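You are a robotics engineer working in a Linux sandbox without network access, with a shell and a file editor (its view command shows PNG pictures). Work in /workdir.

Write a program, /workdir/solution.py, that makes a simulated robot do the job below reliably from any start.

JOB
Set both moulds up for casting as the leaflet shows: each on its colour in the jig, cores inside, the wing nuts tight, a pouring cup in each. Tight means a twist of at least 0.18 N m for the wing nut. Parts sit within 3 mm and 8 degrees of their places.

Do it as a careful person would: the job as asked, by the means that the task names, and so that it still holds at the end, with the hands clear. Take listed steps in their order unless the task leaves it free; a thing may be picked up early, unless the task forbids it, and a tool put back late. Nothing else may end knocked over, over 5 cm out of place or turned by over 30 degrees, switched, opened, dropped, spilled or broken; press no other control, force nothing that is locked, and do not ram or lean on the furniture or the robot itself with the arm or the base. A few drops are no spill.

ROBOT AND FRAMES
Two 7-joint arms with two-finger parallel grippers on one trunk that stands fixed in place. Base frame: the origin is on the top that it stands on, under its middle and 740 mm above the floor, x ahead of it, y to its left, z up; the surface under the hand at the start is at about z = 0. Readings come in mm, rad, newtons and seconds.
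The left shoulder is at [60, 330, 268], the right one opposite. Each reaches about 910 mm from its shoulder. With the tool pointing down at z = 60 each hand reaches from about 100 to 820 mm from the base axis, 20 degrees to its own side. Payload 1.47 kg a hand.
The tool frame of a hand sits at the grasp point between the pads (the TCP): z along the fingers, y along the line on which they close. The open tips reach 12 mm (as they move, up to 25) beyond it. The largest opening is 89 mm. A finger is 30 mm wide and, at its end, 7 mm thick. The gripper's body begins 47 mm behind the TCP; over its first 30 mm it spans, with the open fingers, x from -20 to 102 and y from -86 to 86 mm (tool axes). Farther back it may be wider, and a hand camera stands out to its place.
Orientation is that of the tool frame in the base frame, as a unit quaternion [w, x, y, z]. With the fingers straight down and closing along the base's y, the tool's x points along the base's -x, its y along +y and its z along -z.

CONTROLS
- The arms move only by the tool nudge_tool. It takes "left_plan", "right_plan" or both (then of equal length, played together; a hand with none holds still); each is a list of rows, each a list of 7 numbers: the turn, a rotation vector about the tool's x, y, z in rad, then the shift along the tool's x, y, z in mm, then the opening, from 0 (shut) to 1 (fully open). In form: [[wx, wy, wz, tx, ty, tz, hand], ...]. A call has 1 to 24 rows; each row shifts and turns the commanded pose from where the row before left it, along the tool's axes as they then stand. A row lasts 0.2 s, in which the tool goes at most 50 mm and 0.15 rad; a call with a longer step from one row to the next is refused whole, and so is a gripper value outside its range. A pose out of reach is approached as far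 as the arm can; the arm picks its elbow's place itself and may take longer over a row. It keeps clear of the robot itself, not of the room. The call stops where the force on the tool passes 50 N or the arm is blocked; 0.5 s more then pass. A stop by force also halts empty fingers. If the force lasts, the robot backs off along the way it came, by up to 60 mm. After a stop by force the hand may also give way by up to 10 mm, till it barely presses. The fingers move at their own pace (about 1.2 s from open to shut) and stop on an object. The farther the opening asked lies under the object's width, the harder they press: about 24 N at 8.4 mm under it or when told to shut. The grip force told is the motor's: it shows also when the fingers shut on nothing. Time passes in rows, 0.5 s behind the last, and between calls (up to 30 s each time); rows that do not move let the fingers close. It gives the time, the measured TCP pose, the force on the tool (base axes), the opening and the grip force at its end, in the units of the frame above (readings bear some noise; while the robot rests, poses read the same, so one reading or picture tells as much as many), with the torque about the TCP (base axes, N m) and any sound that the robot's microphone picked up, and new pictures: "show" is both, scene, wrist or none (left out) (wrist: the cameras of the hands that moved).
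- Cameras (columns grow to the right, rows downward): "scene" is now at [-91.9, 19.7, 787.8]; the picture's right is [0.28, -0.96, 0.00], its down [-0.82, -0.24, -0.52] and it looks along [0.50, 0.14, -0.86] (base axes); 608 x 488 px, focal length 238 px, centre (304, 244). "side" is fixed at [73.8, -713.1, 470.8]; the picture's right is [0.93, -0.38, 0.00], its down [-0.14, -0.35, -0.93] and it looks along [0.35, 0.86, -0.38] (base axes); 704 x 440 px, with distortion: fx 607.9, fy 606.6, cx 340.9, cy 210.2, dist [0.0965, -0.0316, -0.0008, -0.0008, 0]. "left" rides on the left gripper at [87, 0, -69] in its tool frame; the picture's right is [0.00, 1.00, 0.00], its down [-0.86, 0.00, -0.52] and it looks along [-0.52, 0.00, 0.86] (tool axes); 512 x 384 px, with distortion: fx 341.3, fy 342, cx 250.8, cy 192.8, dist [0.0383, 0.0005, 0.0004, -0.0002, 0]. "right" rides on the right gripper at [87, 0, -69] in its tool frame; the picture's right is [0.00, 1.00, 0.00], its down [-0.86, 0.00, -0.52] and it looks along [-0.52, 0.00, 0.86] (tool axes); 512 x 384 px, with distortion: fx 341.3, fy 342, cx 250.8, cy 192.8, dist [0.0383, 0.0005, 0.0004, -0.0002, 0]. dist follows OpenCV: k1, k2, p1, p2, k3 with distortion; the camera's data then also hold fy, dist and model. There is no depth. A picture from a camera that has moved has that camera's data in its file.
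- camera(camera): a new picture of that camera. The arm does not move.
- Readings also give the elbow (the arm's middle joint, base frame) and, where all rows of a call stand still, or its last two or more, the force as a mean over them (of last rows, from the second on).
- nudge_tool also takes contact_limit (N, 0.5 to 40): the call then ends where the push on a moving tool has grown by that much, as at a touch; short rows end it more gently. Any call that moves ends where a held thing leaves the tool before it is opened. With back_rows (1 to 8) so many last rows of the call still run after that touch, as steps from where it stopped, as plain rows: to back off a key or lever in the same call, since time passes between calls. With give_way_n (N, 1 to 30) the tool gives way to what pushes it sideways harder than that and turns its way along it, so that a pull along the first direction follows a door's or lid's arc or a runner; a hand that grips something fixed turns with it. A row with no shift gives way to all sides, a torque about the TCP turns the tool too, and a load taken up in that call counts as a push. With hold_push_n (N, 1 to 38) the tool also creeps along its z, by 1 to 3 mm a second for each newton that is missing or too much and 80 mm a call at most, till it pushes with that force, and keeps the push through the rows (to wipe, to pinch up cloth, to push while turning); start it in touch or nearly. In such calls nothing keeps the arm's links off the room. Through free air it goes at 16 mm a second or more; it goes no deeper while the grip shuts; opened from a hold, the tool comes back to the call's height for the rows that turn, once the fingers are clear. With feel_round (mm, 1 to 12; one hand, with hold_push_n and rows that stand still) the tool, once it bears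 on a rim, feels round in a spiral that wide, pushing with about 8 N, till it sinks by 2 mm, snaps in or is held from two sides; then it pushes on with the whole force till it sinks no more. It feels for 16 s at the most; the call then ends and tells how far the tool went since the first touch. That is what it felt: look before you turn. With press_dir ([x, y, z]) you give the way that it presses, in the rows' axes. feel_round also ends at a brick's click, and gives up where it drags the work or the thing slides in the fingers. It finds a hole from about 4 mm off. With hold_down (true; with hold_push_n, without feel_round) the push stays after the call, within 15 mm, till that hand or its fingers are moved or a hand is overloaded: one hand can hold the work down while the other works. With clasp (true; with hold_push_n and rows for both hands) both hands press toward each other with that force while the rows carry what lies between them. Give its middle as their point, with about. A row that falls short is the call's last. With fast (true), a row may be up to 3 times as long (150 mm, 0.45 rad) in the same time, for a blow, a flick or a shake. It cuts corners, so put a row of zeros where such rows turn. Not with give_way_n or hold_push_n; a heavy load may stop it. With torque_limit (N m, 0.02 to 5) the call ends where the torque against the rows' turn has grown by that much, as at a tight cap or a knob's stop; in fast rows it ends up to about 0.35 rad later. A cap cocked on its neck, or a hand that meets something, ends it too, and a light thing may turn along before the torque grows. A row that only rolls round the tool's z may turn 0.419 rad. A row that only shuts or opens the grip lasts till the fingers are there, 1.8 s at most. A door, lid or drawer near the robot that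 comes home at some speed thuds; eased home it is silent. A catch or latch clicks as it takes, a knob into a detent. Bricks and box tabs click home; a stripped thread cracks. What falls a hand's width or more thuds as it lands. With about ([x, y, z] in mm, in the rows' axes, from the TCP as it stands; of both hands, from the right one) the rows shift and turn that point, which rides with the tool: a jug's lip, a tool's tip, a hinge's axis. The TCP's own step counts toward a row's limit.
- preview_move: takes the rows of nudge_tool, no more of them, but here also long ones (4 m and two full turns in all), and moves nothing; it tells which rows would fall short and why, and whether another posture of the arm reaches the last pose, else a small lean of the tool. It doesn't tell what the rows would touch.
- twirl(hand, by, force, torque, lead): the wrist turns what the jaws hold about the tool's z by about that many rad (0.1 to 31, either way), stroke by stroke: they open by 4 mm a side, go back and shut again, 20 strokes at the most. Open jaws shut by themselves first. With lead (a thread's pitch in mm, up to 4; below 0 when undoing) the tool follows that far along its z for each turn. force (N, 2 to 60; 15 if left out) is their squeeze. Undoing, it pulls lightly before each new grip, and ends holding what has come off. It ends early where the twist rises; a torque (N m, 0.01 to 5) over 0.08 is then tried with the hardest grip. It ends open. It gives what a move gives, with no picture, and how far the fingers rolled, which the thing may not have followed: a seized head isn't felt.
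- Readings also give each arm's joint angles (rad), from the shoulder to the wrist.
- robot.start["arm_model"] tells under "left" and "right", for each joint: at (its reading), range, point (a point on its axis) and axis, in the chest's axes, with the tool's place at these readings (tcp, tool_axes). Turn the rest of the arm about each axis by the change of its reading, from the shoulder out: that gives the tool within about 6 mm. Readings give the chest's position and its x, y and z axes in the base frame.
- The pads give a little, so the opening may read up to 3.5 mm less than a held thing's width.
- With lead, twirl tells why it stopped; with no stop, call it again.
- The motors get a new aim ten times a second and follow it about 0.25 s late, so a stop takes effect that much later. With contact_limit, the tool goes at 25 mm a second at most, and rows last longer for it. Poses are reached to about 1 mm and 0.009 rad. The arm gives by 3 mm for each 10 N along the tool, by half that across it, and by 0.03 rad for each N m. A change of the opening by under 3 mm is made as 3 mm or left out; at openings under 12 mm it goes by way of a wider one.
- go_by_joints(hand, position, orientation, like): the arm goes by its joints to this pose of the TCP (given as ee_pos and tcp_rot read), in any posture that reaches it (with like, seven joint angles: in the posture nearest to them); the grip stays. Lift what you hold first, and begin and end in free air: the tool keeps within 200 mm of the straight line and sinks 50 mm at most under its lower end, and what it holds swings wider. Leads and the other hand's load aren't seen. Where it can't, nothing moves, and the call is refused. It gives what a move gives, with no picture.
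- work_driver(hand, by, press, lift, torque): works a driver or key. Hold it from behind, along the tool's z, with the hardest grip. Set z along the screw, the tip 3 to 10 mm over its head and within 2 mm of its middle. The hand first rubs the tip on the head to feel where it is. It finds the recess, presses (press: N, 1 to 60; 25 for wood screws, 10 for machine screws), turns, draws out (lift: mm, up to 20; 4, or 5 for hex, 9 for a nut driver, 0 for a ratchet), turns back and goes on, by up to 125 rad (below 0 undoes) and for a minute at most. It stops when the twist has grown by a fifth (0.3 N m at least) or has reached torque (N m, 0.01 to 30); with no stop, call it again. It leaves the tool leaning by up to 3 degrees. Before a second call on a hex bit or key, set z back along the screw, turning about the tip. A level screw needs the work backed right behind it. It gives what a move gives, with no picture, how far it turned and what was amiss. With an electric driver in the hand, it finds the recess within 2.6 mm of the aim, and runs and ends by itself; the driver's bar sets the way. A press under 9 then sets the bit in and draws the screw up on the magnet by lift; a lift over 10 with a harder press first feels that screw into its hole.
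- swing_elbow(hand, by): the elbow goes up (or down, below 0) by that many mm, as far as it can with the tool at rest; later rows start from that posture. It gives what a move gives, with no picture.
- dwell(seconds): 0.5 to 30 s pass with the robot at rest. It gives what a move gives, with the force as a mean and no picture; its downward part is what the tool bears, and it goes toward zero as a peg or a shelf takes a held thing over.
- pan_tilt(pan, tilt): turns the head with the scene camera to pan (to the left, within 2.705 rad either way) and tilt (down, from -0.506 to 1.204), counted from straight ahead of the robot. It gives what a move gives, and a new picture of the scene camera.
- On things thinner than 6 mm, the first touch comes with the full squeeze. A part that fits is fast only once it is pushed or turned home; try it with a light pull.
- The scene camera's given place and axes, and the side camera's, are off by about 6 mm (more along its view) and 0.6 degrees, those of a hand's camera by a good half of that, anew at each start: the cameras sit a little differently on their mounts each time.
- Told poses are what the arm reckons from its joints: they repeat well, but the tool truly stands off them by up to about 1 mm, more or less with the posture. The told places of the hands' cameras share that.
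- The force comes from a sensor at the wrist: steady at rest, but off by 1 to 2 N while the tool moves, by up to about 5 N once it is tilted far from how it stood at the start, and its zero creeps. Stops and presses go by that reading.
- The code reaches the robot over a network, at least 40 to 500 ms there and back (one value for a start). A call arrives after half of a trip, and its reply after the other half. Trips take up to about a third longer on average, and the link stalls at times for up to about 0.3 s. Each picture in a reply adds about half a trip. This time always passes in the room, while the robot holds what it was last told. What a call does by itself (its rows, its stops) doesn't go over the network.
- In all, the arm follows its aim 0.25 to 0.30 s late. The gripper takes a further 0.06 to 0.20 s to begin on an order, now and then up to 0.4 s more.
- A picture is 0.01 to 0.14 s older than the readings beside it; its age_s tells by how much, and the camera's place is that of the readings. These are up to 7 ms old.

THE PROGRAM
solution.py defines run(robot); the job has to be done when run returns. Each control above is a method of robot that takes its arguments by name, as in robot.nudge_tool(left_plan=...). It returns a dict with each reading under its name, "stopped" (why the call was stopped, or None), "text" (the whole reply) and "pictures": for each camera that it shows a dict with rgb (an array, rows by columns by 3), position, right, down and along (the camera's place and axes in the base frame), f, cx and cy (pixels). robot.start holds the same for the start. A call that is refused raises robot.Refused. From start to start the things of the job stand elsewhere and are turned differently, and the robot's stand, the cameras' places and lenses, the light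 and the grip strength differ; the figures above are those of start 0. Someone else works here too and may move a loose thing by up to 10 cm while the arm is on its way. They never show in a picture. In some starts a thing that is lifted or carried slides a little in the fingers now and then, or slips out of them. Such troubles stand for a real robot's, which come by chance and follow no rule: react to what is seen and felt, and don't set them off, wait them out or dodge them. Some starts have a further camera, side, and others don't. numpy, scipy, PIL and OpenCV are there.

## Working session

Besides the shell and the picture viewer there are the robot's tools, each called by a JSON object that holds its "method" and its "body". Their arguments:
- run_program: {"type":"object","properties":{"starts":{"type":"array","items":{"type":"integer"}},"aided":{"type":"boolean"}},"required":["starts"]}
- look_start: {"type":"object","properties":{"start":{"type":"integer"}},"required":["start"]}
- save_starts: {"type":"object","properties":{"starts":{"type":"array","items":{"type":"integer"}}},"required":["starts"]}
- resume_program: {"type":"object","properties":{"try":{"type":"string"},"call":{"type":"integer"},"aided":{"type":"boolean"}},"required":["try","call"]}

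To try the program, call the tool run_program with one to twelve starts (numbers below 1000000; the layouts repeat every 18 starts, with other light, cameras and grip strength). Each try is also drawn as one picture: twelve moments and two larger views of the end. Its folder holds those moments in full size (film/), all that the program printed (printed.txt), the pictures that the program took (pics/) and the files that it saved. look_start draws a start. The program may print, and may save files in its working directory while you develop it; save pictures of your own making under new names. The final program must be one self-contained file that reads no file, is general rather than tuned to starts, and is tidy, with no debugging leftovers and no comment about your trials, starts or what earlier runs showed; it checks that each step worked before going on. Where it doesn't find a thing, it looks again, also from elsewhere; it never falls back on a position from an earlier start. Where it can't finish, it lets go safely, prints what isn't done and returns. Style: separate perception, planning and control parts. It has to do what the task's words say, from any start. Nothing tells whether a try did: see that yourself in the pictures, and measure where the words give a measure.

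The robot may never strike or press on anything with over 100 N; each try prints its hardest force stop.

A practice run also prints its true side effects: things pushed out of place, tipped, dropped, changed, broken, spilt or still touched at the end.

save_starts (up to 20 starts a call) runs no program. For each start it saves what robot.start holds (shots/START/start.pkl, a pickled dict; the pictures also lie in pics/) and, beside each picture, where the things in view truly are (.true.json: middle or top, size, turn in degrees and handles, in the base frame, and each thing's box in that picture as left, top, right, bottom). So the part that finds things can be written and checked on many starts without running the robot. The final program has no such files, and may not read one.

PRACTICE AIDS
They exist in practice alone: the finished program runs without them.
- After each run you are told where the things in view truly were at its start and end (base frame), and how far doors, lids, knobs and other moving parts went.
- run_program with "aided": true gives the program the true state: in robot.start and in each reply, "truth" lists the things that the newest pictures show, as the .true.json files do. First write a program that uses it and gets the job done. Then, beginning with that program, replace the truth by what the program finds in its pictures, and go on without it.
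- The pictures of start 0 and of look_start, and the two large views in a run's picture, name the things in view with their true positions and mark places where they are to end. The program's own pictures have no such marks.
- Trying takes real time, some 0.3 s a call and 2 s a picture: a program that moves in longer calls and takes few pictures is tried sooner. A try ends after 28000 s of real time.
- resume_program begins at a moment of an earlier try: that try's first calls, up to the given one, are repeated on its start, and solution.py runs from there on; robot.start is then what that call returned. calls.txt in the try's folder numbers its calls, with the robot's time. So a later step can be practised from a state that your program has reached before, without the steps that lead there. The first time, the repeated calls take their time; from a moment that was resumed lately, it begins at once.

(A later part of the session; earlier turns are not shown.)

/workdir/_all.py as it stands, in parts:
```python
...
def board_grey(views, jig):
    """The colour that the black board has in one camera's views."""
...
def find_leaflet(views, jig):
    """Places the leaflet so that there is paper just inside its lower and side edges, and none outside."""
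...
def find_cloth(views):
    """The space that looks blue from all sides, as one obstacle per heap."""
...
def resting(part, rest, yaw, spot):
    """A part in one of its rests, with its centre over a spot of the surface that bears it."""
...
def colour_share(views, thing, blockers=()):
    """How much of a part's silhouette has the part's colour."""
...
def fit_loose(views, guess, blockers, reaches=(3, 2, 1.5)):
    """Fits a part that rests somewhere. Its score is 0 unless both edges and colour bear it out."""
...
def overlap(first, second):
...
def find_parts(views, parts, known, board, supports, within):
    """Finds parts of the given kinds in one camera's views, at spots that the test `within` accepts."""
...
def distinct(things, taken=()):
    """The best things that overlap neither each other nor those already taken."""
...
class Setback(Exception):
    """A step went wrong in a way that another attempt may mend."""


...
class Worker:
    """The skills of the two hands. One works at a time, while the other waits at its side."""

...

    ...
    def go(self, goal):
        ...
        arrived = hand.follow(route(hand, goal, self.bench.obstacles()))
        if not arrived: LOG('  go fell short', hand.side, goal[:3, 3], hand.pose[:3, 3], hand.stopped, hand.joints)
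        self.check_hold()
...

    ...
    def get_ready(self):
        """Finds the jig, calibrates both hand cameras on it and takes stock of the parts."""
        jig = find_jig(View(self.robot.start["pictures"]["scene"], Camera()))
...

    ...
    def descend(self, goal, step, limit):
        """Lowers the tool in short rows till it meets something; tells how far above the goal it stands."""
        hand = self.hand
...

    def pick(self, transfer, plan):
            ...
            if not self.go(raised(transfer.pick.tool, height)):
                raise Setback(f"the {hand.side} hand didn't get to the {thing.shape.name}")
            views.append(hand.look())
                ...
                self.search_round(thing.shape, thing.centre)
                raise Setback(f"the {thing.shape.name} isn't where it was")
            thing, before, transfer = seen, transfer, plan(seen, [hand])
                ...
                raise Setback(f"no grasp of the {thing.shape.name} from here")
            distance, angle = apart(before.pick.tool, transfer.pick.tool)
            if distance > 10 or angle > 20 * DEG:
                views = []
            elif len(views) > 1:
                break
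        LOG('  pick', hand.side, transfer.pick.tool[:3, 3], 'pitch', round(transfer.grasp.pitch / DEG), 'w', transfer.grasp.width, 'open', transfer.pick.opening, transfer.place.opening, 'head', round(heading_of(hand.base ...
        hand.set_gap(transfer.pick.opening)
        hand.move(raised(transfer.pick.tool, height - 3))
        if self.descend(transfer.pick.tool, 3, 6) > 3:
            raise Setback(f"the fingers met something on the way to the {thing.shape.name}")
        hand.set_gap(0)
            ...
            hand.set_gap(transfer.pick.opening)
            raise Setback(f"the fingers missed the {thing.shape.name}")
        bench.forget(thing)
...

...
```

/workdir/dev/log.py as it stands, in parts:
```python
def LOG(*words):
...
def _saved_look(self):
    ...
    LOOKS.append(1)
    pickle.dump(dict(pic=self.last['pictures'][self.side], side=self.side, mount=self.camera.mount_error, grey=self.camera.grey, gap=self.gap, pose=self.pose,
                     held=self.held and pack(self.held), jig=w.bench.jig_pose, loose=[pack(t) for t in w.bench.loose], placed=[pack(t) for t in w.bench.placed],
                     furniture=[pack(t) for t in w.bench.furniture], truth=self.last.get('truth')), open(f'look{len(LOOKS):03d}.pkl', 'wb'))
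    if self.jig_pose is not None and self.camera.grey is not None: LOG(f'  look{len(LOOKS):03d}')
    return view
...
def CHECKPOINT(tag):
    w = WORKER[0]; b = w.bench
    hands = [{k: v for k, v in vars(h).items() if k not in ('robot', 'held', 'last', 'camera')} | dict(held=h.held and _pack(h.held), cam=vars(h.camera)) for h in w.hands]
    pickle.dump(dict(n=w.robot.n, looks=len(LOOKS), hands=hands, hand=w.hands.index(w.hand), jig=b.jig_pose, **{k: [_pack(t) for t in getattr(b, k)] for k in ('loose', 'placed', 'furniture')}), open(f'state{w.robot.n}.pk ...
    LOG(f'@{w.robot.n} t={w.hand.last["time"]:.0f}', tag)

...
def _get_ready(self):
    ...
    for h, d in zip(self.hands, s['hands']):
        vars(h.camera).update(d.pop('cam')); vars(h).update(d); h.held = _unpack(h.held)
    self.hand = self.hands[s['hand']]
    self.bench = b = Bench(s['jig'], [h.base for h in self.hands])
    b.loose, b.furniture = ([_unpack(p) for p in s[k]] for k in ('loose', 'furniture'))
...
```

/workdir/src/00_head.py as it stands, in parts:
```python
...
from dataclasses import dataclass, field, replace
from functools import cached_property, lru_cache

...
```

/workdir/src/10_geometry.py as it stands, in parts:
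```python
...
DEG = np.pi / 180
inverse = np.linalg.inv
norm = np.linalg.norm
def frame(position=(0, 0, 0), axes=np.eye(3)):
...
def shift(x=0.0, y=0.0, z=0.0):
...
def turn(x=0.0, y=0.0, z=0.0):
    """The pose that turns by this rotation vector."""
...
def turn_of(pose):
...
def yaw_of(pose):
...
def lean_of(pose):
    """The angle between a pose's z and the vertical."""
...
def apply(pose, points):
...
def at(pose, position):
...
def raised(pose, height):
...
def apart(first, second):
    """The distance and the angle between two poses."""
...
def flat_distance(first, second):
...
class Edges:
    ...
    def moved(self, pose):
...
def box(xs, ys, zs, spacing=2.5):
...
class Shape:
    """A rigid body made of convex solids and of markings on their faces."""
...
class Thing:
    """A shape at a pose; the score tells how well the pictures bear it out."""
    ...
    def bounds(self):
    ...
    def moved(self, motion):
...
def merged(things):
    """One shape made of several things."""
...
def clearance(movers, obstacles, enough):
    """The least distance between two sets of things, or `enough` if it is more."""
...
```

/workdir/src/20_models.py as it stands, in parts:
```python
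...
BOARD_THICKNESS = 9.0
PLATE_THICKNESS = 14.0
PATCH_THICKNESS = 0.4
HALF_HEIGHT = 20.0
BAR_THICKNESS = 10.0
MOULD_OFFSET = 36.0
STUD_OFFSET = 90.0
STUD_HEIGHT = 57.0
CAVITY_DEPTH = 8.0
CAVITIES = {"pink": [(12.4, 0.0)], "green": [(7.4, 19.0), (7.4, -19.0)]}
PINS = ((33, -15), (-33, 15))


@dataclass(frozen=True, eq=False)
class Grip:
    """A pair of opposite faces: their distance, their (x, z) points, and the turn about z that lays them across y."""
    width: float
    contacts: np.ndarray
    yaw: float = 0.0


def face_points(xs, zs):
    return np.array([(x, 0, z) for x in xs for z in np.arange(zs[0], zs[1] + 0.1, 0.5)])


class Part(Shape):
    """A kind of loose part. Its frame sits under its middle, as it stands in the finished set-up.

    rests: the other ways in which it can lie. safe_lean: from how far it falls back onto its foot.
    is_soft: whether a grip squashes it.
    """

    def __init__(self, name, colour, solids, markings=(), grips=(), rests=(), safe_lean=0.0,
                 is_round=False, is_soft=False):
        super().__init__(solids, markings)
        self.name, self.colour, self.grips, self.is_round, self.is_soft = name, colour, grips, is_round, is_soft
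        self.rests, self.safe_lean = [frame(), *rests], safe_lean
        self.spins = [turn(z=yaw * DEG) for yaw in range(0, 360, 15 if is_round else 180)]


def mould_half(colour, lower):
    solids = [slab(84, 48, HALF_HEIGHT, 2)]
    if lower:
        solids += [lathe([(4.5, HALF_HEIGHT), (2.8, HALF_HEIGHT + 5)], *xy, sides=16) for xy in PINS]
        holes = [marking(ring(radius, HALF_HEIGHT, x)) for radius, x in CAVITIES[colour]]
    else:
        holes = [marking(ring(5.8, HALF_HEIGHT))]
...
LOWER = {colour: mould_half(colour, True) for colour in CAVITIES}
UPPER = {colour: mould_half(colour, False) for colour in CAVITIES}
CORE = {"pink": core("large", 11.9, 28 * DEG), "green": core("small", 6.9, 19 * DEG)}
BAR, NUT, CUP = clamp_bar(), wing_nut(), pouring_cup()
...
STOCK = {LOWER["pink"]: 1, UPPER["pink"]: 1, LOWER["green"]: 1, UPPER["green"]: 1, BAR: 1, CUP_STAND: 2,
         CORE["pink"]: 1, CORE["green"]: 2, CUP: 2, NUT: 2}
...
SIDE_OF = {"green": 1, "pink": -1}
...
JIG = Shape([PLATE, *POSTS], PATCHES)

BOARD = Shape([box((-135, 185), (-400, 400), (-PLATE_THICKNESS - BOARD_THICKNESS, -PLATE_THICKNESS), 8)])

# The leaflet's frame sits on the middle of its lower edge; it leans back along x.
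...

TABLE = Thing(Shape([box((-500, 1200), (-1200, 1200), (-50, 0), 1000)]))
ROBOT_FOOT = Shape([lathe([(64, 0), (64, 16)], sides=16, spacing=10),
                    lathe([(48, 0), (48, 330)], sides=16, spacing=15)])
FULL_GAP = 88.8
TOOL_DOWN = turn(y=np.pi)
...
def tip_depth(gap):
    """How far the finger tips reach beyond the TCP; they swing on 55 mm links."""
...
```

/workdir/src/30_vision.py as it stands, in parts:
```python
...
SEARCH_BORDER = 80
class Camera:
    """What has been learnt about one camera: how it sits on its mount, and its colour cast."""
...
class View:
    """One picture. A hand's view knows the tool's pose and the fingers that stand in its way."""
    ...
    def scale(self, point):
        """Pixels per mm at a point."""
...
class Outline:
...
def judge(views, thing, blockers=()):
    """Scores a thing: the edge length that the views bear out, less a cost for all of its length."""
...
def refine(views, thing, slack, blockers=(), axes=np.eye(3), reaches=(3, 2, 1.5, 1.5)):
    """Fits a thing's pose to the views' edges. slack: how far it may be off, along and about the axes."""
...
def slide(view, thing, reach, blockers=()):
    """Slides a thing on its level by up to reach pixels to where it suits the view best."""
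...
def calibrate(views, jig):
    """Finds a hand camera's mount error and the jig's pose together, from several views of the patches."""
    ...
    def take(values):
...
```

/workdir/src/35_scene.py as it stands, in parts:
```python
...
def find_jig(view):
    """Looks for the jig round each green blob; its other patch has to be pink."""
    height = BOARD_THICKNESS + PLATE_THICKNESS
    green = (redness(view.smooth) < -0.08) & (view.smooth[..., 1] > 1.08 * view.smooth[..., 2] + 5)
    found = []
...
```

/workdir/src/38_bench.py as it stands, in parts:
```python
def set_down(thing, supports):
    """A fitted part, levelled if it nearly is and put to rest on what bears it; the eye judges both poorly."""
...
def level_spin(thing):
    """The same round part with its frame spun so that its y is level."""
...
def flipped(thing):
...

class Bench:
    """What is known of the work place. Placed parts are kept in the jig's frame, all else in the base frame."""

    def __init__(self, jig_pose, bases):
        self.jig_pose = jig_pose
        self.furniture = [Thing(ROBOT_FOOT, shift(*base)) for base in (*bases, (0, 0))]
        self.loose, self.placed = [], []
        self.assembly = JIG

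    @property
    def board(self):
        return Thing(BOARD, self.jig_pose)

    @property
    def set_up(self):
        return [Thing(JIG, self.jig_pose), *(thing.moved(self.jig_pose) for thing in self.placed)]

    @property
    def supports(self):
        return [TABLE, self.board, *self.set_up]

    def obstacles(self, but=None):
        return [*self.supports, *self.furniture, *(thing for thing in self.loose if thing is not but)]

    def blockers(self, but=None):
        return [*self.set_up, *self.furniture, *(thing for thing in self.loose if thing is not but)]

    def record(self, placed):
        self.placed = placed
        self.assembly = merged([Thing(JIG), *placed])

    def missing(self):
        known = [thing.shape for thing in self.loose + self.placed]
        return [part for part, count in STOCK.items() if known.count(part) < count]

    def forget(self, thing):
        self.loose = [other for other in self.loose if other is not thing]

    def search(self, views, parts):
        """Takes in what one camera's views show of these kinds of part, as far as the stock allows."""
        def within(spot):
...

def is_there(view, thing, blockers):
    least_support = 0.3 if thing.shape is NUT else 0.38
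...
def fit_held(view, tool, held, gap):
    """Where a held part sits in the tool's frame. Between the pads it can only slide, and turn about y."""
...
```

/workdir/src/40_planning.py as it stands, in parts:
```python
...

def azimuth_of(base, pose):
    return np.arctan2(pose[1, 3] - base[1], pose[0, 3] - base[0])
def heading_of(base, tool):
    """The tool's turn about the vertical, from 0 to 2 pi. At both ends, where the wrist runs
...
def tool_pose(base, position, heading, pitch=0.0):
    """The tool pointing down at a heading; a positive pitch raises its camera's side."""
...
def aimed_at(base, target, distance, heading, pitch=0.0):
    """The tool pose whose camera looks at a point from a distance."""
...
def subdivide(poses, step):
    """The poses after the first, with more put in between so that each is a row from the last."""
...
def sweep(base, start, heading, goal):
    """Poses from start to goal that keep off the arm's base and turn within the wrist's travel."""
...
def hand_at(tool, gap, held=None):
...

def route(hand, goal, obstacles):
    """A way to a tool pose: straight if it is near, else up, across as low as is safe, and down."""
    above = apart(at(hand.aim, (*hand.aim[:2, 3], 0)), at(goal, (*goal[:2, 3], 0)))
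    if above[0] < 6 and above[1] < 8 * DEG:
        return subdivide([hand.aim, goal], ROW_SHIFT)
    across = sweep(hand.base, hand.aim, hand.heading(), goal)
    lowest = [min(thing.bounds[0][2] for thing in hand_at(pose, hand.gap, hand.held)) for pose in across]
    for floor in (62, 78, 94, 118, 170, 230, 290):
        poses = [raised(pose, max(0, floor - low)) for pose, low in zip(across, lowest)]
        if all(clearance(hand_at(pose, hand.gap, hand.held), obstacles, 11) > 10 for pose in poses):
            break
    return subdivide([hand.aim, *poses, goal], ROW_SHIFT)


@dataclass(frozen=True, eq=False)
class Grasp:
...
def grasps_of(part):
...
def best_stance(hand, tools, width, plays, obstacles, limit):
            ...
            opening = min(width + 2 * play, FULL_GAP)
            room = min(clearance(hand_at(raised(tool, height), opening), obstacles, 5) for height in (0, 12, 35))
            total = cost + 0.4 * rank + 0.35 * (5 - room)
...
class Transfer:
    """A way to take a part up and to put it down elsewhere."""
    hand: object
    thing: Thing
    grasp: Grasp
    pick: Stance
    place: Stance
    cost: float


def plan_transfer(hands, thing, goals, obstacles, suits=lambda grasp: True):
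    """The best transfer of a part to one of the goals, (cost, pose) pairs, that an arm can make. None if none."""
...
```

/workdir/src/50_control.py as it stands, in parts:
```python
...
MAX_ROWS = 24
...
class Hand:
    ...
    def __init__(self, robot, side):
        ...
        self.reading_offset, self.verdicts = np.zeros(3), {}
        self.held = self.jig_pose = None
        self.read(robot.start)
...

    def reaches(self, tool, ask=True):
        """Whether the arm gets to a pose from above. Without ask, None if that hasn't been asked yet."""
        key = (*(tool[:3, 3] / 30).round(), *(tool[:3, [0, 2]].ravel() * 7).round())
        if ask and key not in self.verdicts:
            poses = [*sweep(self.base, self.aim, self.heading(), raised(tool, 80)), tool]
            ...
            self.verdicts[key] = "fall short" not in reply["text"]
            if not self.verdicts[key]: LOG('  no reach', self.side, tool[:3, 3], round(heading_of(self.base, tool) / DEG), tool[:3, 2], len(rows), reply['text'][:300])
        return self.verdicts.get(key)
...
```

```bash
cd /workdir; python - <<'E'
s=open('src/20_models.py').read()
s=s.replace("STUD_HEIGHT = 57.0\n","STUD_HEIGHT = 57.0\nTHREAD_LEAD = 1.25\n")
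s=s.replace("""BOARD = Shape([box((-135, 185), (-400, 400), (-PLATE_THICKNESS - BOARD_THICKNESS, -PLATE_THICKNESS), 8)])
""","""JIG_HEIGHT = BOARD_THICKNESS + PLATE_THICKNESS
BOARD = Shape([box((-135, 185), (-400, 400), (-JIG_HEIGHT, -PLATE_THICKNESS), 8)])
TABLE = Shape([box((-1200, 1200), (-1200, 1200), (-100, -JIG_HEIGHT), 1000)])
""")
s=s.replace("TABLE = Thing(Shape([box((-500, 1200), (-1200, 1200), (-50, 0), 1000)]))\n","")
open('src/20_models.py','w').write(s)

s=open('src/35_scene.py').read()
s=s.replace("    height = BOARD_THICKNESS + PLATE_THICKNESS\n","").replace(", height)",", JIG_HEIGHT)")
open('src/35_scene.py','w').write(s)

s=open('src/38_bench.py').read()
a=s.index('class Bench'); b=s.index('def is_there')
s=s[:a]+'''class Bench:
    """What is known of the work place. Placed parts are kept in the jig's frame, all else in the base frame.
    The anchor is where the jig stood at first, as the working arm has it."""

    def __init__(self, anchor, bases):
        self.anchor, self.jig_drift = anchor, frame()
        self.furniture = [Thing(ROBOT_FOOT, shift(*base)) for base in (*bases, (0, 0))]
        self.loose, self.placed, self.ruled_out = [], [], []
        self.assembly = JIG

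    @property
    def jig_pose(self):
        return self.anchor @ self.jig_drift

    @property
    def board(self):
        return Thing(BOARD, self.anchor)

    @property
    def set_up(self):
        return [Thing(JIG, self.jig_pose), *(thing.moved(self.jig_pose) for thing in self.placed)]

    @property
    def supports(self):
        return [Thing(TABLE, self.anchor), self.board, *self.set_up]

    def obstacles(self, but=None):
        return [*self.supports, *self.furniture, *(thing for thing in self.loose if thing is not but)]

    def blockers(self, but=None):
        return [*self.set_up, *self.furniture, *(thing for thing in self.loose if thing is not but)]

    def record(self, placed):
        self.placed = placed
        self.assembly = merged([Thing(JIG), *placed])

    def of_kind(self, part):
        return [thing for thing in self.loose if thing.shape is part]

    def unplaced(self, part):
        return STOCK[part] - [thing.shape for thing in self.placed].count(part)

    def forget(self, thing):
        self.loose = [other for other in self.loose if other is not thing]

    def search(self, views, parts):
        """Takes in what one camera's views show of these kinds of part, as far as the stock allows."""
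        def within(spot):
            return self.board.distance(np.array([[*spot[:2], BOARD_THICKNESS / 2]]))[0] < 170

        def is_new(thing):
            return not any(old.shape is thing.shape and overlap(old, thing) for old in self.ruled_out)

        others = [thing for thing in self.loose if thing.shape not in parts]
        known = [*self.set_up, *self.furniture, *others]
        found = find_parts(views, parts, known, self.board, self.supports, within)
        found = distinct([*(thing for thing in self.loose if thing.shape in parts), *filter(is_new, found)])
        for part in parts:
            best = [thing for thing in found if thing.shape is part][:self.unplaced(part)]
            others += [level_spin(set_down(thing, self.supports)) for thing in best]
        self.loose = others

    def confirm(self, views, thing):
        """Fits a loose part anew in close views. None, and it is ruled out, if it isn't there."""
        blockers = self.blockers(but=thing)
        guesses = [thing, slide(views[-1], thing, 5 * views[-1].scale(thing.centre), blockers)]
        if thing.shape.colour == "brass":
            guesses += [flipped(guess) for guess in guesses]
        fits = [fit_loose(views, guess, blockers, (5, 3, 2, 1.5)) for guess in guesses]
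        best = level_spin(set_down(max(fits, key=lambda fit: fit.score), self.supports))
        best = refine(views, best, (1, 1, 0.05, 1e-3, 1e-3, 0.05), blockers, reaches=(2, 1.5))
        self.forget(thing)
        LOG('  confirm', thing.shape.name, best.centre, 'moved', best.centre - thing.centre, 'lean', round(lean_of(best.pose) / DEG), 'ratio', round(judge(views[-1:], best, blockers)[1], 2), 'col', round(colour_share(views[-1:], best, blockers), 2), [round(f.score) for f in fits])
        if not is_there(views[-1], best, blockers):
            self.ruled_out.append(thing)
            return None
        self.loose.append(best)
        return best

    def sight_jig(self, view, blockers, search=False):
        """Takes the jig's pose from a view, and with it the arm's error in this posture.
        Tells whether the view shows the jig; with search, it may have been moved far."""
        jig = Thing(self.assembly, self.jig_pose)
        if search:
            guesses = [slide(view, replace(jig, pose=jig.pose @ turn(z=yaw * DEG)), SEARCH_BORDER)
                       for yaw in range(-60, 61, 3)]
            jig = refine([view], max(guesses, key=lambda guess: guess.score), (5, 5, 0.1, 1e-4, 1e-4, 0.05))
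        jig = refine([view], jig, (0.7, 0.7, 0.4, 1e-4, 1e-4, 0.005), blockers, reaches=(4, 3, 2, 1.5))
        support = judge([view], jig, blockers)[1]
        LOG('  jig', (inverse(self.anchor) @ jig.pose)[:3, 3], round(support, 2))
        if support > 0.4:
            self.jig_drift = inverse(self.anchor) @ jig.pose
        return support > 0.4

    def seated(self, view, part, pose):
        """The part, in the jig's frame, if the view shows it within 2 mm and 4 degrees of this pose there."""
        expected = Thing(part, self.jig_pose @ pose)
        others = [thing for thing in self.set_up if norm(thing.centre - expected.centre) > 4]
        seen = refine([view], expected, (1, 1, 0.7, 0.02, 0.02, 0.05), others)
        error = inverse(expected.pose) @ seen.pose
        LOG('  seated', error[:3, 3], turn_of(error) / DEG, round(judge([view], seen, others)[1], 2), round(colour_share([view], seen, others), 2))
        if is_there(view, seen, others) and norm(seen.centre - expected.centre) < 2 and lean_of(error) < 4 * DEG:
            return Thing(part, pose @ shift(*0.5 * error[:2, 3]))
        return None


'''+s[b:]
open('src/38_bench.py','w').write(s)

s=open('src/40_planning.py').read()
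a=s.index('def route'); b=s.index('@dataclass(frozen=True, eq=False)\nclass Grasp')
s=s[:a]+'''def route(hand, goal, obstacles):
    """The way to above a tool pose: none if that is near, else up, and across as low as is safe."""
    distance, angle = apart(at(hand.aim, (*hand.aim[:2, 3], 0)), at(goal, (*goal[:2, 3], 0)))
    if distance < 6 and angle < 8 * DEG:
        return []
    across = sweep(hand.base, hand.aim, hand.heading(), goal)
    lowest = [min(thing.bounds[0][2] for thing in hand_at(pose, hand.gap, hand.held)) for pose in across]
    for floor in (62, 78, 94, 118, 170, 230, 290):
        poses = [raised(pose, max(0, floor - low)) for pose, low in zip(across, lowest)]
        if all(clearance(hand_at(pose, hand.gap, hand.held), obstacles, 11) > 10 for pose in poses):
            break
    return subdivide([hand.aim, *poses], ROW_SHIFT)


'''+s[b:]
a=s.index('def plan_transfer')
s=s[:a]+'''def plan_transfer(hand, thing, goals, obstacles, ask, suits=lambda grasp: True):
    """The best transfer of a part to one of the goals, (cost, pose) pairs, or None.
    With ask, the robot is asked whether the arm gets there."""
    part, best = thing.shape, None
    for grasp in filter(suits, grasps_of(part)):
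        limit = (best.cost if best else 40) - grasp.cost
        if limit <= 0:
            break
        picks = [thing.pose @ spin @ grasp.tool for spin in part.spins]
        picks = [(awkwardness(hand, tool) + 0.3 * hand.turn_to(tool), tool) for tool in picks]
        if min(cost for cost, _ in picks) > limit:
            continue
        places = [(cost + awkwardness(hand, pose @ grasp.tool), pose @ grasp.tool) for cost, pose in goals]
        least = min(cost for cost, _ in places)
        while True:
            pick = best_stance(hand, picks, grasp.width, (9, 6, 3.5), obstacles, limit - least)
            place = pick and best_stance(hand, places, grasp.width, (4.5, 3), obstacles, limit - pick.cost)
            if not (place and ask) or (hand.reaches(pick.tool) and hand.reaches(place.tool)):
                break
        if place:
            best = Transfer(thing, grasp, pick, place, grasp.cost + pick.cost + place.cost)
    return best


def plan_seating(bench, seat, hand, thing, ask):
    """A transfer straight to a seat. A nut has to be held by its hub, in line with the wrist."""
    def suits(grasp):
        return seat.part is not NUT or (grasp.pitch == 0 and grasp.width < 20 and abs(grasp.tool[0, 3]) < 1)

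    spins = [turn(z=yaw * DEG) for yaw in range(0, 360, 30)] if seat.part is NUT else seat.part.spins
    goals = [(0, bench.jig_pose @ seat.release @ spin) for spin in spins]
    transfer = plan_transfer(hand, thing, goals, bench.obstacles(but=thing), ask, suits)
    return transfer and replace(transfer, seat=seat)


def free_spots(bench, hand, thing, count=3):
    """Roomy spots on the board within easy reach, apart from each other and from where the part is."""
    grid = apply(bench.anchor, [(x, y, 4 - PLATE_THICKNESS) for x in range(-95, 150, 20) for y in range(-360, 361, 20)])
    room = np.min([other.distance(grid) for other in bench.blockers(but=thing)], axis=0) - thing.shape.radius
    stretch = np.abs(norm(grid[:, :2] - hand.base, axis=1) - 380)
    appeal = np.minimum(room, 70) - 0.15 * stretch - 0.05 * norm(grid - thing.centre, axis=1)
    appeal[(room < 10) | (norm(grid - thing.centre, axis=1) < 30)] = -np.inf
    spots = []
    while len(spots) < count and np.isfinite(appeal.max()):
        spots.append(grid[appeal.argmax()] - (0, 0, 4))
        appeal[norm(grid - spots[-1], axis=1) < 90] = -np.inf
    return spots


def plan_standing(bench, hand, thing, ask):
    """A transfer that stands a part on a free spot. One that lay may be left leaning, to fall onto its foot."""
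    part, lies = thing.shape, lean_of(thing.pose) > 30 * DEG
    leans = np.unique(np.linspace(0, part.safe_lean * lies, 3))
    axis = turn_of(part.rests[-1]) / max(norm(turn_of(part.rests[-1])), 1e-9)
    goals = [(0.5 * rank + lean / (12 * DEG), resting(part, turn(*lean * axis), yaw * DEG, spot).pose @ turn(z=spin))
             for rank, spot in enumerate(free_spots(bench, hand, thing))
             for lean in leans for yaw in range(0, 360, 30) for spin in (0, np.pi)]
    return plan_transfer(hand, thing, goals, bench.obstacles(but=thing), ask) if goals else None


def plan_laying(bench, hand, thing, ask):
    """A transfer that lays a part on a free spot with its top away from the arm, which is how it can be stood up."""
    part, goals = thing.shape, []
    for (rank, spot), rest in itertools.product(enumerate(free_spots(bench, hand, thing)), part.rests[1:2]):
        yaw = azimuth_of(hand.base, frame(spot)) - np.arctan2(rest[1, 2], rest[0, 2])
        goals += [(0.5 * rank, resting(part, rest, yaw, spot).pose @ turn(z=spin)) for spin in (0, np.pi)]
    return plan_transfer(hand, thing, goals, bench.obstacles(but=thing), ask) if goals else None


def holding_at(pose, held, like):
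    """The tool pose nearest to `like` that brings the held part to a pose, or to one that looks the same."""
    spin = yaw_of(inverse(pose) @ like @ held.pose)
    if not (held.shape.is_round or (held.shape is NUT and lean_of(pose) < DEG)):
        spin = np.pi * round(spin / np.pi)
    return pose @ turn(z=spin) @ inverse(held.pose)


def turned_about(pose, point, angle, rise=0.0):
    """A pose turned about the vertical through a point."""
    return shift(*point) @ shift(z=rise) @ turn(z=angle) @ shift(*-point) @ pose
'''
s=s.replace('''    """A way to take a part up and to put it down elsewhere."""
    hand: object
''','''    """A way to take a part up and to put it down elsewhere: in a seat, or else on a free spot."""
''').replace('''    place: Stance
    cost: float
''','''    place: Stance
    cost: float
    seat: Seat = None
''')
s=s.replace('''def azimuth_of''','''@dataclass(frozen=True, eq=False)
class Seat:
    """Where a part goes, in the jig's frame. It is lowered to `drop` above there, or at most `play` short
    of that, and meets its guides `entry` before."""
    part: Part
    pose: np.ndarray
    entry: float
    play: float
    drop: float = 0.0

    @property
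    def release(self):
        return raised(self.pose, self.drop)


def seats():
    """The seats in the order of the leaflet."""
    moulds = [(colour, side * MOULD_OFFSET) for colour, side in SIDE_OF.items()]
    parting = PATCH_THICKNESS + HALF_HEIGHT
    top = parting + HALF_HEIGHT
    bar_top = top + BAR_THICKNESS
    return [
        *(Seat(LOWER[colour], shift(0, y, PATCH_THICKNESS), 4, 1.0) for colour, y in moulds),
        *(Seat(CORE[colour], shift(x, y, parting - CAVITY_DEPTH), CAVITY_DEPTH - 1, 2, 1)
          for colour, y in moulds for _, x in CAVITIES[colour]),
        *(Seat(UPPER[colour], shift(0, y, parting), 19 - CAVITY_DEPTH, 1.6) for colour, y in moulds),
        Seat(BAR, shift(z=top) @ turn(z=90 * DEG), STUD_HEIGHT - top, 2),
        *(Seat(NUT, shift(0, side * STUD_OFFSET, bar_top), 1, 1.5, STUD_HEIGHT - bar_top - 0.5) for side in (1, -1)),
        *(Seat(CUP, shift(0, y, bar_top - CUP_SINKS), CUP_SINKS, 2.5) for _, y in moulds),
    ]


def azimuth_of''',1)
open('src/40_planning.py','w').write(s)
s=open('src/20_models.py').read()
s=s.replace("CAVITY_DEPTH = 8.0\n","CAVITY_DEPTH = 8.0\nCUP_SINKS = 20.4\n")
open('src/20_models.py','w').write(s)
s=open('src/50_control.py').read()
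s=s.replace("self.held = self.jig_pose = None","self.held = self.anchor = None")
open('src/50_control.py','w').write(s)
s=open('dev/log.py').read()
s=s.replace("if self.jig_pose is not None and self.camera.grey","if self.camera.grey").replace("jig=b.jig_pose, **","anchor=b.anchor, drift=b.jig_drift, **").replace("Bench(s['jig'], [h.base for h in self.hands])","Bench(s.get('anchor', s.get('jig')), [h.base for h in self.hands]); b.jig_drift = s.get('drift', frame())")
s=s.replace("vars(h).update(d); h.held","vars(h).update(d); h.anchor = d.get('anchor', d.get('jig_pose')); h.held")
s=s.replace("if k not in ('robot', 'held', 'last', 'camera')","if k not in ('robot', 'held', 'last', 'camera', 'taken')")
open('dev/log.py','w').write(s)
E
cat > src/55_work.py <<'E'


class Setback(Exception):
    """A step went wrong in a way that another attempt may mend."""


CALIBRATION_VIEWS = (  # x and y in the jig, distance, and heading and pitch in degrees
    (0, 0, 290, 180, 25), (20, 0, 120, 180, 0), (10, 0, 120, 130, 0), (10, 20, 120, 85, 0),
    (0, 0, 130, 180, 25), (10, 0, 120, 230, 0), (10, -20, 120, 275, 0))
SURVEY_SPOTS = ((130, 100), (130, 270), (130, 440), (-85, 440), (-85, 270), (-85, 100))
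PARK_HEIGHT = 340.0
STROKE_HEADING = 270 * DEG
TIGHT = 0.28  # N m, with a margin over what the job asks


class Worker:
    """The skills of the two hands. One works at a time, while the other waits at its side."""

    def __init__(self, robot):
        self.robot = robot
        self.hands = [Hand(robot, side) for side in ("left", "right")]
        self.hand = self.bench = self.transfer = None
        self.last_seen = {}

    # Getting about

    def park(self, hand):
        side = hand.outward * self.bench.anchor[1, 3] if self.bench else 0
        goal = tool_pose(hand.base, (300, hand.outward * max(420, side + 400), PARK_HEIGHT), np.pi)
        hand.move(raised(hand.aim, np.clip(180 - hand.aim[2, 3], 0, None)))
        near = hand.aim[:2, 3] - hand.base
        near = hand.base + near * np.clip(norm(near), 250, 480) / norm(near)
        hand.move(at(hand.aim, (*near, PARK_HEIGHT)))
        if not hand.go_upright(goal):
            hand.follow(route(hand, goal, []))

    def use(self, hand):
        if self.hand not in (None, hand):
            self.park(self.hand)
        self.hand = hand
        if hand.anchor is not None:
            self.bench.anchor = hand.anchor

    def go(self, goal, gently=False):
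        """Takes the working hand to a pose; tells whether it got there. Gently, it stops at a touch on the way down."""
        hand = self.hand
        poses = route(hand, goal, self.bench.obstacles())
        if gently:
            arrived = hand.follow(poses) and hand.move(goal, 8, contact_limit=8)
        else:
            arrived = hand.follow(poses + subdivide([[hand.aim, *poses][-1], goal], ROW_SHIFT))
        if not arrived: LOG('  go fell short', hand.side, goal[:3, 3], hand.pose[:3, 3], hand.stopped, hand.joints)
        self.check_hold()
        return arrived

    def descend(self, goal, step, limit):
        """Lowers the tool in short rows till it meets something; tells how far above the goal it stands."""
        self.hand.move(goal, step, contact_limit=limit)
        self.check_hold()
        return self.hand.pose[2, 3] - goal[2, 3]

    def check_hold(self):
        hand = self.hand
        if hand.held and hand.has_lost_hold():
            part, hand.held = hand.held.shape, None
            self.last_seen[part], self.bench.ruled_out = hand.pose[:3, 3], []
            raise Setback(f"the {part.name} slipped out of the fingers")

    # Looking

    def look_at(self, target, distance, heading=np.pi, pitch=None):
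        hand = self.hand
        if pitch is None:
            pitch = np.interp(flat_distance(target, hand.base), (150, 400), (0, 28)) * DEG
        self.go(aimed_at(hand.base, target, distance, heading, pitch))
        return hand.look()

    def survey(self, distance=340, heading=np.pi):
        """Views of the working hand's half of the bench."""
        spots = [(x, self.hand.outward * y, -PLATE_THICKNESS) for x, y in SURVEY_SPOTS]
        return [self.look_at(spot, distance, heading) for spot in apply(self.bench.anchor, spots)]

    def get_ready(self):
        """Finds the jig, calibrates both hand cameras on it and takes stock of the parts."""
        jig = find_jig(View(self.robot.start["pictures"]["scene"], Camera()))
        self.bench = bench = Bench(jig.pose, [hand.base for hand in self.hands])
        for hand in self.hands:
            self.park(hand)
        surveys = {}
        for hand in self.hands:
            self.use(hand)
            hand.set_gap(FULL_GAP)
            views = [self.look_at(apply(jig.pose, (x, y, 0)), distance, heading * DEG, pitch * DEG)
                     for x, y, distance, heading, pitch in CALIBRATION_VIEWS]
            jig, miss = calibrate(views, slide(views[0], jig, 40))
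            LOG('calibrated', hand.side, jig.pose[:3, 3], hand.camera.mount_error[:3, 3], round(miss, 2))
            bench.anchor = hand.anchor = jig.pose
            surveys[hand] = views[:1] + self.survey()
            hand.camera.grey = board_grey(surveys[hand], jig)
        views = [view for views in surveys.values() for view in views]
        bench.furniture += [find_leaflet(views, jig), *find_cloth(views)]
        for hand, views in surveys.items():
            bench.anchor = hand.anchor
            bench.search(views, list(STOCK))
        LOG('stock', [(t.shape.name[:9], *t.centre.round().astype(int).tolist(), round(t.score)) for t in bench.loose])

    def find(self, part):
        """Looks for a part that has gone astray round where it was, and for a missing one all over the bench."""
        bench = self.bench
        if part in self.last_seen:
            spot, views, count = np.r_[self.last_seen.pop(part)[:2], BOARD_THICKNESS], [], len(bench.of_kind(part))
            self.hand.set_gap(FULL_GAP)
            for heading, distance in ((180, 260), (130, 200), (230, 200)):
                views.append(self.look_at(spot, distance, heading * DEG))
                if len(views) > 1 and len(bench.of_kind(part)) == count:
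                    bench.search(views, [part])
        for (heading, distance), hand in itertools.product(((180, 300), (140, 240), (220, 240)), self.hands):
            if not bench.of_kind(part):
                self.use(hand)
                hand.set_gap(FULL_GAP)
                bench.search(self.survey(distance, heading * DEG), [part])
        if not bench.of_kind(part):
            bench.ruled_out = []
            raise Setback(f"no {part.name} is to be seen")

    def sight_jig(self, view, blockers):
        """Takes the jig's pose from a view or, if it isn't where it was, from farther off."""
        if not self.bench.sight_jig(view, blockers):
            for heading in (180, 140, 220):
                view = self.look_at(self.bench.jig_pose[:3, 3] + (60, 0, 0), 300, heading * DEG)
                if self.bench.sight_jig(view, [], search=True):
                    break
            raise Setback("the jig wasn't where it had been")

    def sight_held(self):
        """Looks how the held part sits between the fingers; gives the view."""
        hand = self.hand
        view = hand.look()
        self.check_hold()
        hand.held = fit_held(view, hand.pose, hand.held, hand.gap)
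        return view

    def inspect(self, part, pose):
        """Looks from above the place whether a part sits at a pose in the jig, and records it if so."""
        hand, bench = self.hand, self.bench
        hand.move(raised(hand.aim, 25))
        hand.set_gap(FULL_GAP)
        view, expected = hand.look(), Thing(part, bench.jig_pose @ pose)
        bench.sight_jig(view, [expected])
        placed = bench.seated(view, part, pose)
        if not placed:
            self.last_seen[part], bench.ruled_out = expected.centre, []
            raise Setback(f"the {part.name} doesn't sit in its place")
        bench.record(bench.placed + [placed])

    # Taking and putting

    def choose(self, thing, planners):
        """Takes on the hand that suits the first of the planners that has a way; gives that planner and its plan."""
        for planner in planners:
            drafts = [(draft.cost + (hand is not self.hand), hand) for hand in self.hands
                      for draft in [planner(hand, thing, False)] if draft]
            for _, hand in sorted(drafts, key=lambda entry: entry[0]):
                self.use(hand)
                transfer = planner(hand, thing, True)
                if transfer:
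                    return planner, transfer
        raise Setback(f"neither hand has a way to take the {thing.shape.name}")

    def close_in(self, planner, transfer):
        """Comes down to just above a part, looking and planning anew on the way; gives the last plan."""
        hand, thing, views = self.hand, transfer.thing, []
        while len(views) < 2:
            hand.set_gap(transfer.pick.opening)
            tips = hand_at(transfer.pick.tool, hand.opening)[0].bounds[0][2]
            if not self.go(raised(transfer.pick.tool, thing.bounds[1][2] - tips + (10 if views else 55))):
                hand.rule_out(transfer.pick.tool)
                raise Setback(f"the {hand.side} hand didn't get to the {thing.shape.name}")
            views.append(hand.look())
            seen = self.bench.confirm(views, thing)
            if not seen:
                self.last_seen[thing.shape] = thing.centre
                raise Setback(f"the {thing.shape.name} isn't where it was")
            thing, before, transfer = seen, transfer, planner(hand, seen, True, transfer)
            if not transfer:
                raise Setback(f"the {thing.shape.name} has to be taken in another way")
            if len(views) == 2 and apart(before.pick.tool, transfer.pick.tool)[0] > 6:
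                views = views[1:]
        return transfer

    def pick(self, transfer):
        hand, thing = self.hand, transfer.thing
        LOG('  pick', hand.side, transfer.pick.tool[:3, 3], 'pitch', round(transfer.grasp.pitch / DEG), 'w', transfer.grasp.width, 'open', transfer.pick.opening, transfer.place.opening, 'head', round(heading_of(hand.base, transfer.pick.tool) / DEG), round(heading_of(hand.base, transfer.place.tool) / DEG), 'cost', round(transfer.grasp.cost, 1), round(transfer.pick.cost, 1), round(transfer.place.cost, 1))
        hand.set_gap(transfer.pick.opening)
        hand.move(raised(transfer.pick.tool, hand.aim[2, 3] - transfer.pick.tool[2, 3] - 3))
        if self.descend(transfer.pick.tool, 3, 6) > 3:
            raise Setback(f"the fingers met something on the way to the {thing.shape.name}")
        hand.set_gap(0)
        LOG('  gripped', hand.gap, 'err', (inverse(transfer.pick.tool) @ hand.pose)[:3, 3], hand.force)
        if not -4.5 < hand.gap - transfer.grasp.width < 1.5:
            self.let_go(transfer.pick.opening)
            raise Setback(f"the fingers missed the {thing.shape.name}")
        self.bench.forget(thing)
        self.transfer = transfer
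        hand.held, hand.held_gap = squared(thing.moved(inverse(hand.pose))), hand.gap
        hand.move(raised(hand.aim, 15), 5)
        self.check_hold()

    def let_go(self, opening):
        hand = self.hand
        hand.held = None
        hand.set_gap(opening)
        hand.move(raised(hand.aim, 20), 5)

    def put_down(self, stance):
        """Puts the held part down where it is with the hand in this stance."""
        hand, bench = self.hand, self.bench
        goal = stance.tool @ inverse(self.transfer.grasp.tool)
        self.go(raised(stance.tool, 20), gently=True)
        self.sight_held()
        tool = holding_at(goal, hand.held, stance.tool)
        if clearance(hand_at(tool, stance.opening), bench.obstacles(), 1) < 0.3:
            tool = stance.tool
        hand.move(raised(tool, 10))
        self.descend(raised(tool, -10), 1, 4)
        thing = hand.held.moved(hand.pose)
        LOG('  put down', thing.centre, round(lean_of(thing.pose) / DEG), bool(hand.stopped))
        self.let_go(stance.opening)
        if lean_of(thing.pose) < thing.shape.safe_lean + 10 * DEG:
            thing = replace(thing, pose=frame(thing.pose[:3, 3]) @ turn(z=yaw_of(thing.pose)))
        bench.loose.append(level_spin(set_down(thing, bench.supports)))

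    def recover(self):
        """Frees the hand after a setback: what it still holds goes back to where it came from."""
        hand = self.hand
        try:
            hand.move(raised(hand.aim, 30), 10)
            self.check_hold()
            if hand.held:
                self.put_down(self.transfer.pick)
        except Setback as setback:
            print(f"Setback: {setback}.")

    def line_up(self, seat, tool):
        """Hovers over a seat and gives the tool pose, near this one, that brings the held part into it."""
        hand, bench = self.hand, self.bench
        for _ in range(3):
            arrived = self.go(raised(tool, seat.entry + 7), gently=True)
            view = self.sight_held()
            self.sight_jig(view, [hand.held.moved(hand.pose)])
            before, tool = tool, holding_at(bench.jig_pose @ seat.release, hand.held, tool)
            if clearance(hand_at(tool, hand.gap), bench.obstacles(), 1) < -0.5:
                raise Setback(f"the {seat.part.name} has slid too far between the fingers")
            distance, angle = apart(before, tool)
            if arrived and distance < 4 and angle < 5 * DEG:
                return tool
        hand.rule_out(tool)
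        raise Setback(f"the {hand.side} hand didn't get to the jig")

    def insert(self, seat, tool):
        """Lowers the held part into its seat; where it keeps catching, feels round for the way in."""
        hand = self.hand
        for attempt in range(5):
            tool = self.line_up(seat, tool)
            hand.move(raised(tool, seat.entry + 2), 3)
            hand.settle()
            height = self.descend(raised(tool, -2), 1, 9) - 2
            LOG('  insert off', hand.pose[:2, 3] - tool[:2, 3], 'height', round(height, 2), hand.force, bool(hand.stopped))
            if height > seat.play and attempt > 1:
                hand.press(hold_push_n=10, feel_round=3)
                height = hand.pose[2, 3] - tool[2, 3]
                LOG('  felt', hand.pose[:3, 3] - tool[:3, 3], hand.force, hand.stopped)
            if height < seat.play:
                return
        raise Setback(f"the {seat.part.name} doesn't go into its place")

    # The wing nuts

    def start_nut(self, seat, tool):
        """Sets the held nut on its stud and turns it half a turn, till a light pull doesn't take it off."""
        hand = self.hand
        tool = turned_about(tool, apply(tool, hand.held.centre), STROKE_HEADING - heading_of(hand.base, tool))
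        for _ in range(3):
            self.insert(seat, tool)
            start, axis = hand.aim, apply(hand.aim, hand.held.centre)
            stroke = [turned_about(start, axis, -angle) for angle in np.linspace(0, np.pi, MAX_ROWS + 1)[1:]]
            hand.press(stroke, hold_push_n=5, torque_limit=0.15)
            LOG('  started', hand.pose[2, 3] - start[2, 3], hand.force, hand.torque[2], hand.stopped)
            if hand.stopped:
                hand.move(raised(start, 1))
            elif not hand.move(raised(hand.aim, 4), 0.5, contact_limit=4):
                self.check_hold()
                return
        raise Setback("the wing nut doesn't catch its thread")

    def run_nut_down(self, seat):
        """Turns the started nut in half turns, which suit its wings, till it is tight; gives its pose in the jig."""
        hand, bench = self.hand, self.bench
        nut, hand.held = hand.held.moved(hand.pose).pose, None
        bottom = apply(bench.jig_pose, seat.pose[:3, 3])
        yaw, height = yaw_of(hand.pose @ TOOL_DOWN), seat.drop - THREAD_LEAD / 2
        yaw += (yaw_of(nut) - yaw + np.pi / 2) % np.pi - np.pi / 2

        def tool(angle, height):
            grip = max(height, 0) + NUT_GRIP_HEIGHT + tip_depth(hand.held_gap)
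            return shift(*bottom) @ shift(z=grip) @ turn(z=yaw + angle) @ TOOL_DOWN

        while height > -2.5 * THREAD_LEAD:
            hand.set_gap(NUT_CLEAR_GAP)
            hand.move(tool(0, height))
            hand.settle()
            hand.follow([tool(angle, height) for angle in np.linspace(0, np.pi, 9)[1:]])
            hand.set_gap(0)
            if abs(hand.gap - hand.held_gap) > 2.5:
                break
            shares = np.linspace(0, 1, 9 if height > 2.5 else MAX_ROWS + 1)[1:]
            height -= THREAD_LEAD / 2
            hand.follow([tool(np.pi * (1 - share), height + (1 - share) * THREAD_LEAD / 2) for share in shares],
                        torque_limit=0.12)
            LOG('   stroke', round(height, 2), hand.pose[:3, 3] - tool(0, height)[:3, 3], hand.force, hand.torque[2], hand.gap, bool(hand.stopped))
            if hand.stopped and self.tighten(bottom):
                if height > 1.5:
                    break
                pose = inverse(bench.jig_pose) @ hand.pose @ TOOL_DOWN
                self.let_go(NUT_CLEAR_GAP)
                return seat.pose @ turn(z=yaw_of(pose))
            yaw = yaw_of(hand.aim @ TOOL_DOWN)
        self.let_go(NUT_CLEAR_GAP)
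        self.last_seen[NUT] = bottom
        raise Setback("the wing nut doesn't run down its stud")

    def tighten(self, axis):
        """Turns on in small steps while the twist keeps up; tells whether it has become tight."""
        hand = self.hand
        for step in range(16):
            hand.follow([turned_about(hand.aim, axis, -3.5 * DEG)] * 3)
            LOG('    twist', hand.torque[2], hand.gap, round(hand.heading() / DEG))
            if hand.torque[2] > TIGHT or (step > 3 and hand.torque[2] < 0.06):
                break
        return hand.torque[2] > TIGHT


def squared(held):
    """A part in the tool's frame as the closing pads leave it: midway between them, and square to them."""
    pose = held.pose
    sides = [pose[:3, :3] @ turn(z=grip.yaw)[:3, 1] for grip in held.shape.grips]
    side = max(sides, key=lambda axis: abs(axis[1]))
    if held.shape.is_round:
        side = np.cross(np.cross(pose[:3, 2], (0, 1, 0)), pose[:3, 2])
    twist = turn(*np.cross(side * np.sign(side[1]), (0, 1, 0)))
    centre = held.centre
    return held.moved(shift(centre[0], 0, centre[2]) @ twist @ shift(*-centre))
E
cat > src/60_job.py <<'E'


# ----------------------------------------------------------------------------
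# The job
# ----------------------------------------------------------------------------

ATTEMPTS = 10


def advance(worker, seat):
    """Brings a part into its seat or, where it lies badly for that, to a spot from which it is easier to take."""
    bench = worker.bench
    worker.find(seat.part)
    thing = min(bench.of_kind(seat.part), key=lambda thing: norm(thing.centre - apply(bench.jig_pose, seat.pose[:3, 3])))
    planners = [partial(plan_seating, bench, seat), partial(plan_standing, bench), partial(plan_laying, bench)]
    transfer = worker.close_in(*worker.choose(thing, planners))
    worker.pick(transfer)
    if not transfer.seat:
        worker.put_down(transfer.place)
    elif seat.part is NUT:
        worker.start_nut(seat, transfer.place.tool)
        worker.inspect(NUT, worker.run_nut_down(seat))
    else:
        worker.insert(seat, transfer.place.tool)
        worker.let_go(transfer.place.opening)
        worker.inspect(seat.part, seat.pose)


def run(robot):
    worker, plan = Worker(robot), seats()
    worker.get_ready()
    bench, tried = worker.bench, [0] * len(plan)
    while len(bench.placed) < len(plan) and tried[len(bench.placed)] < ATTEMPTS:
        CHECKPOINT('SEAT ' + plan[len(bench.placed)].part.name)
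        tried[len(bench.placed)] += 1
        try:
            advance(worker, plan[len(bench.placed)])
        except Setback as setback:
            LOG('SETBACK', setback)
            print(f"Setback: {setback}.")
            worker.recover()
    CHECKPOINT('end')
    worker.park(worker.hand)
    for seat in plan[len(bench.placed):]:
        print(f"Not done: the {seat.part.name} isn't in its place.")
E
python - <<'E'
import re
s=open('/workdir/src/00_head.py').read()
s=s.replace("cached_property, lru_cache","cached_property, lru_cache, partial")
open('/workdir/src/00_head.py','w').write(s)
s=open('/workdir/src/55_work.py').read()
s=s.replace("planner(hand, seen, True, transfer)","planner(hand, seen, True)")
s=s.replace("STROKE_HEADING = 270 * DEG\n","STROKE_HEADING = 270 * DEG\nNUT_GRIP_HEIGHT = 3.0\nNUT_CLEAR_GAP = 47.0\n")
s=s.replace("""        while len(views) < 2:
""","""        for _ in range(6):
""").replace("""            if len(views) == 2 and apart(before.pick.tool, transfer.pick.tool)[0] > 6:
                views = views[1:]
        return transfer
""","""            distance, angle = apart(before.pick.tool, transfer.pick.tool)
            if distance > 10 or angle > 20 * DEG:
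                views = []
            elif len(views) > 1:
                return transfer
        raise Setback(f"the views of the {thing.shape.name} don't agree")
""")
open('/workdir/src/55_work.py','w').write(s)
s=open('/workdir/src/50_control.py').read()
s=s.replace('''    def reaches(self, tool, ask=True):
        """Whether the arm gets to a pose from above. Without ask, None if that hasn't been asked yet."""
        key = (*(tool[:3, 3] / 30).round(), *(tool[:3, [0, 2]].ravel() * 7).round())
''','''    def press(self, poses=None, **options):
        """Pushes down through the poses, or on the spot. The push leaves the true aim lower than the tool."""
        self.send(poses or [self.aim] * 2, press_dir=list(map(float, -self.aim[2, :3])), **options)
        self.aim = self.pose

    def has_lost_hold(self):
        return self.gap < self.held_gap - 3

    @staticmethod
    def key_of(tool):
        return (*(tool[:3, 3] / 30).round(), *(tool[:3, [0, 2]].ravel() * 7).round())

    def rule_out(self, tool):
        self.verdicts[self.key_of(tool)] = False

    def reaches(self, tool, ask=True):
        """Whether the arm gets to a pose from above. Without ask, None if that hasn't been asked yet."""
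        key = self.key_of(tool)
''')
s=s.replace("reply['text'][:300])","reply['text'].split('(', 1)[-1][:60])")
open('/workdir/src/50_control.py','w').write(s)
E
python build.py log resume=018:281
```

```text
/workdir/runs/018_start3/state281.pkl
```

{"method": "resume_program", "body": {"try": "018_start3", "call": 281}}

```text
start 3: the program ran to its end; ended at 1812 s after 692 calls; force stops 0; side effects: none; picture: runs/021_start3/film.png
truly, at the start (base frame, mm): lower green mould half middle [248.0, 277.0, 22.0], turned -107.0 degrees; upper green mould half middle [209.0, 392.0, 19.0], turned 28.0 degrees; small brass core middle [426.0, 120.0, 19.0], turned -21.0 degrees; small brass core middle [457.0, 89.0, 19.0], turned -29.0 degrees; lower pink mould half middle [285.0, -55.0, 22.0], turned -90.0 degrees; upper pink mould half middle [285.0, -145.0, 19.0], turned -90.0 degrees; large brass core middle [414.0, -89.0, 19.0], turned 96.0 degrees; clamp bar middle [462.0, 285.0, 14.0], turned -107.0 degrees; pouring cup middle [499.0, 425.0, 30.0], turned -152.0 degrees; pouring cup middle [298.0, -210.0, 30.0], turned 136.0 degrees; wing nut middle [289.0, 438.0, 20.0], turned -141.0 degrees; wing nut middle [371.0, -247.0, 20.0], turned -154.0 degrees; casting leaflet middle [630.0, 120.0, 133.0], turned -90.0 degrees; casting jig middle [320.0, 120.0, 44.0], turned -90.0 degrees; black project board middle [345.0, 120.0, 11.0], turned -90.0 degrees
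truly, at the end (base frame, mm): lower green mould half middle [320.0, 157.0, 36.0], turned -90.0 degrees; upper green mould half middle [320.0, 156.0, 53.0], turned 90.0 degrees; lower pink mould half middle [320.0, 84.0, 36.0], turned -90.0 degrees; upper pink mould half middle [320.0, 85.0, 53.0], turned -90.0 degrees; clamp bar middle [320.0, 120.0, 68.0], turned 89.0 degrees; pouring cup middle [321.0, 156.0, 78.0], turned -161.0 degrees; pouring cup middle [294.0, -202.0, 30.0], turned 113.0 degrees; wing nut middle [321.0, 211.0, 84.0], turned -82.0 degrees; wing nut middle [320.0, 31.0, 84.0], turned 3.0 degrees; blue t-shirt middle [497.0, 673.0, 44.0], its own corners (two of the hem, then the upper outer ends) [[489.0, 767.0, 3.0], [515.0, 663.0, 2.0], [368.0, 754.0, 12.0], [557.0, 742.0, 1.0]], the middle of its top edge [465.0, 563.0, 5.0], 12% lying open
Setback: the wing nut isn't where it was.
Setback: the pouring cup doesn't sit in its place.
Setback: the pouring cup has slid too far between the fingers.
Setback: the pouring cup doesn't go into its place.
Setback: the pouring cup doesn't go into its place.
Setback: the pouring cup doesn't go into its place.
Setback: the pouring cup doesn't go into its place.
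Setback: the pouring cup doesn't go into its place.
Setback: the pouring cup doesn't go into its place.
Setback: the pouring cup doesn't go into its place.
Setback: the pouring cup doesn't go into its place.
Not done: the pouring cup isn't in its place.
Not done: the pouring cup isn't in its place.
```

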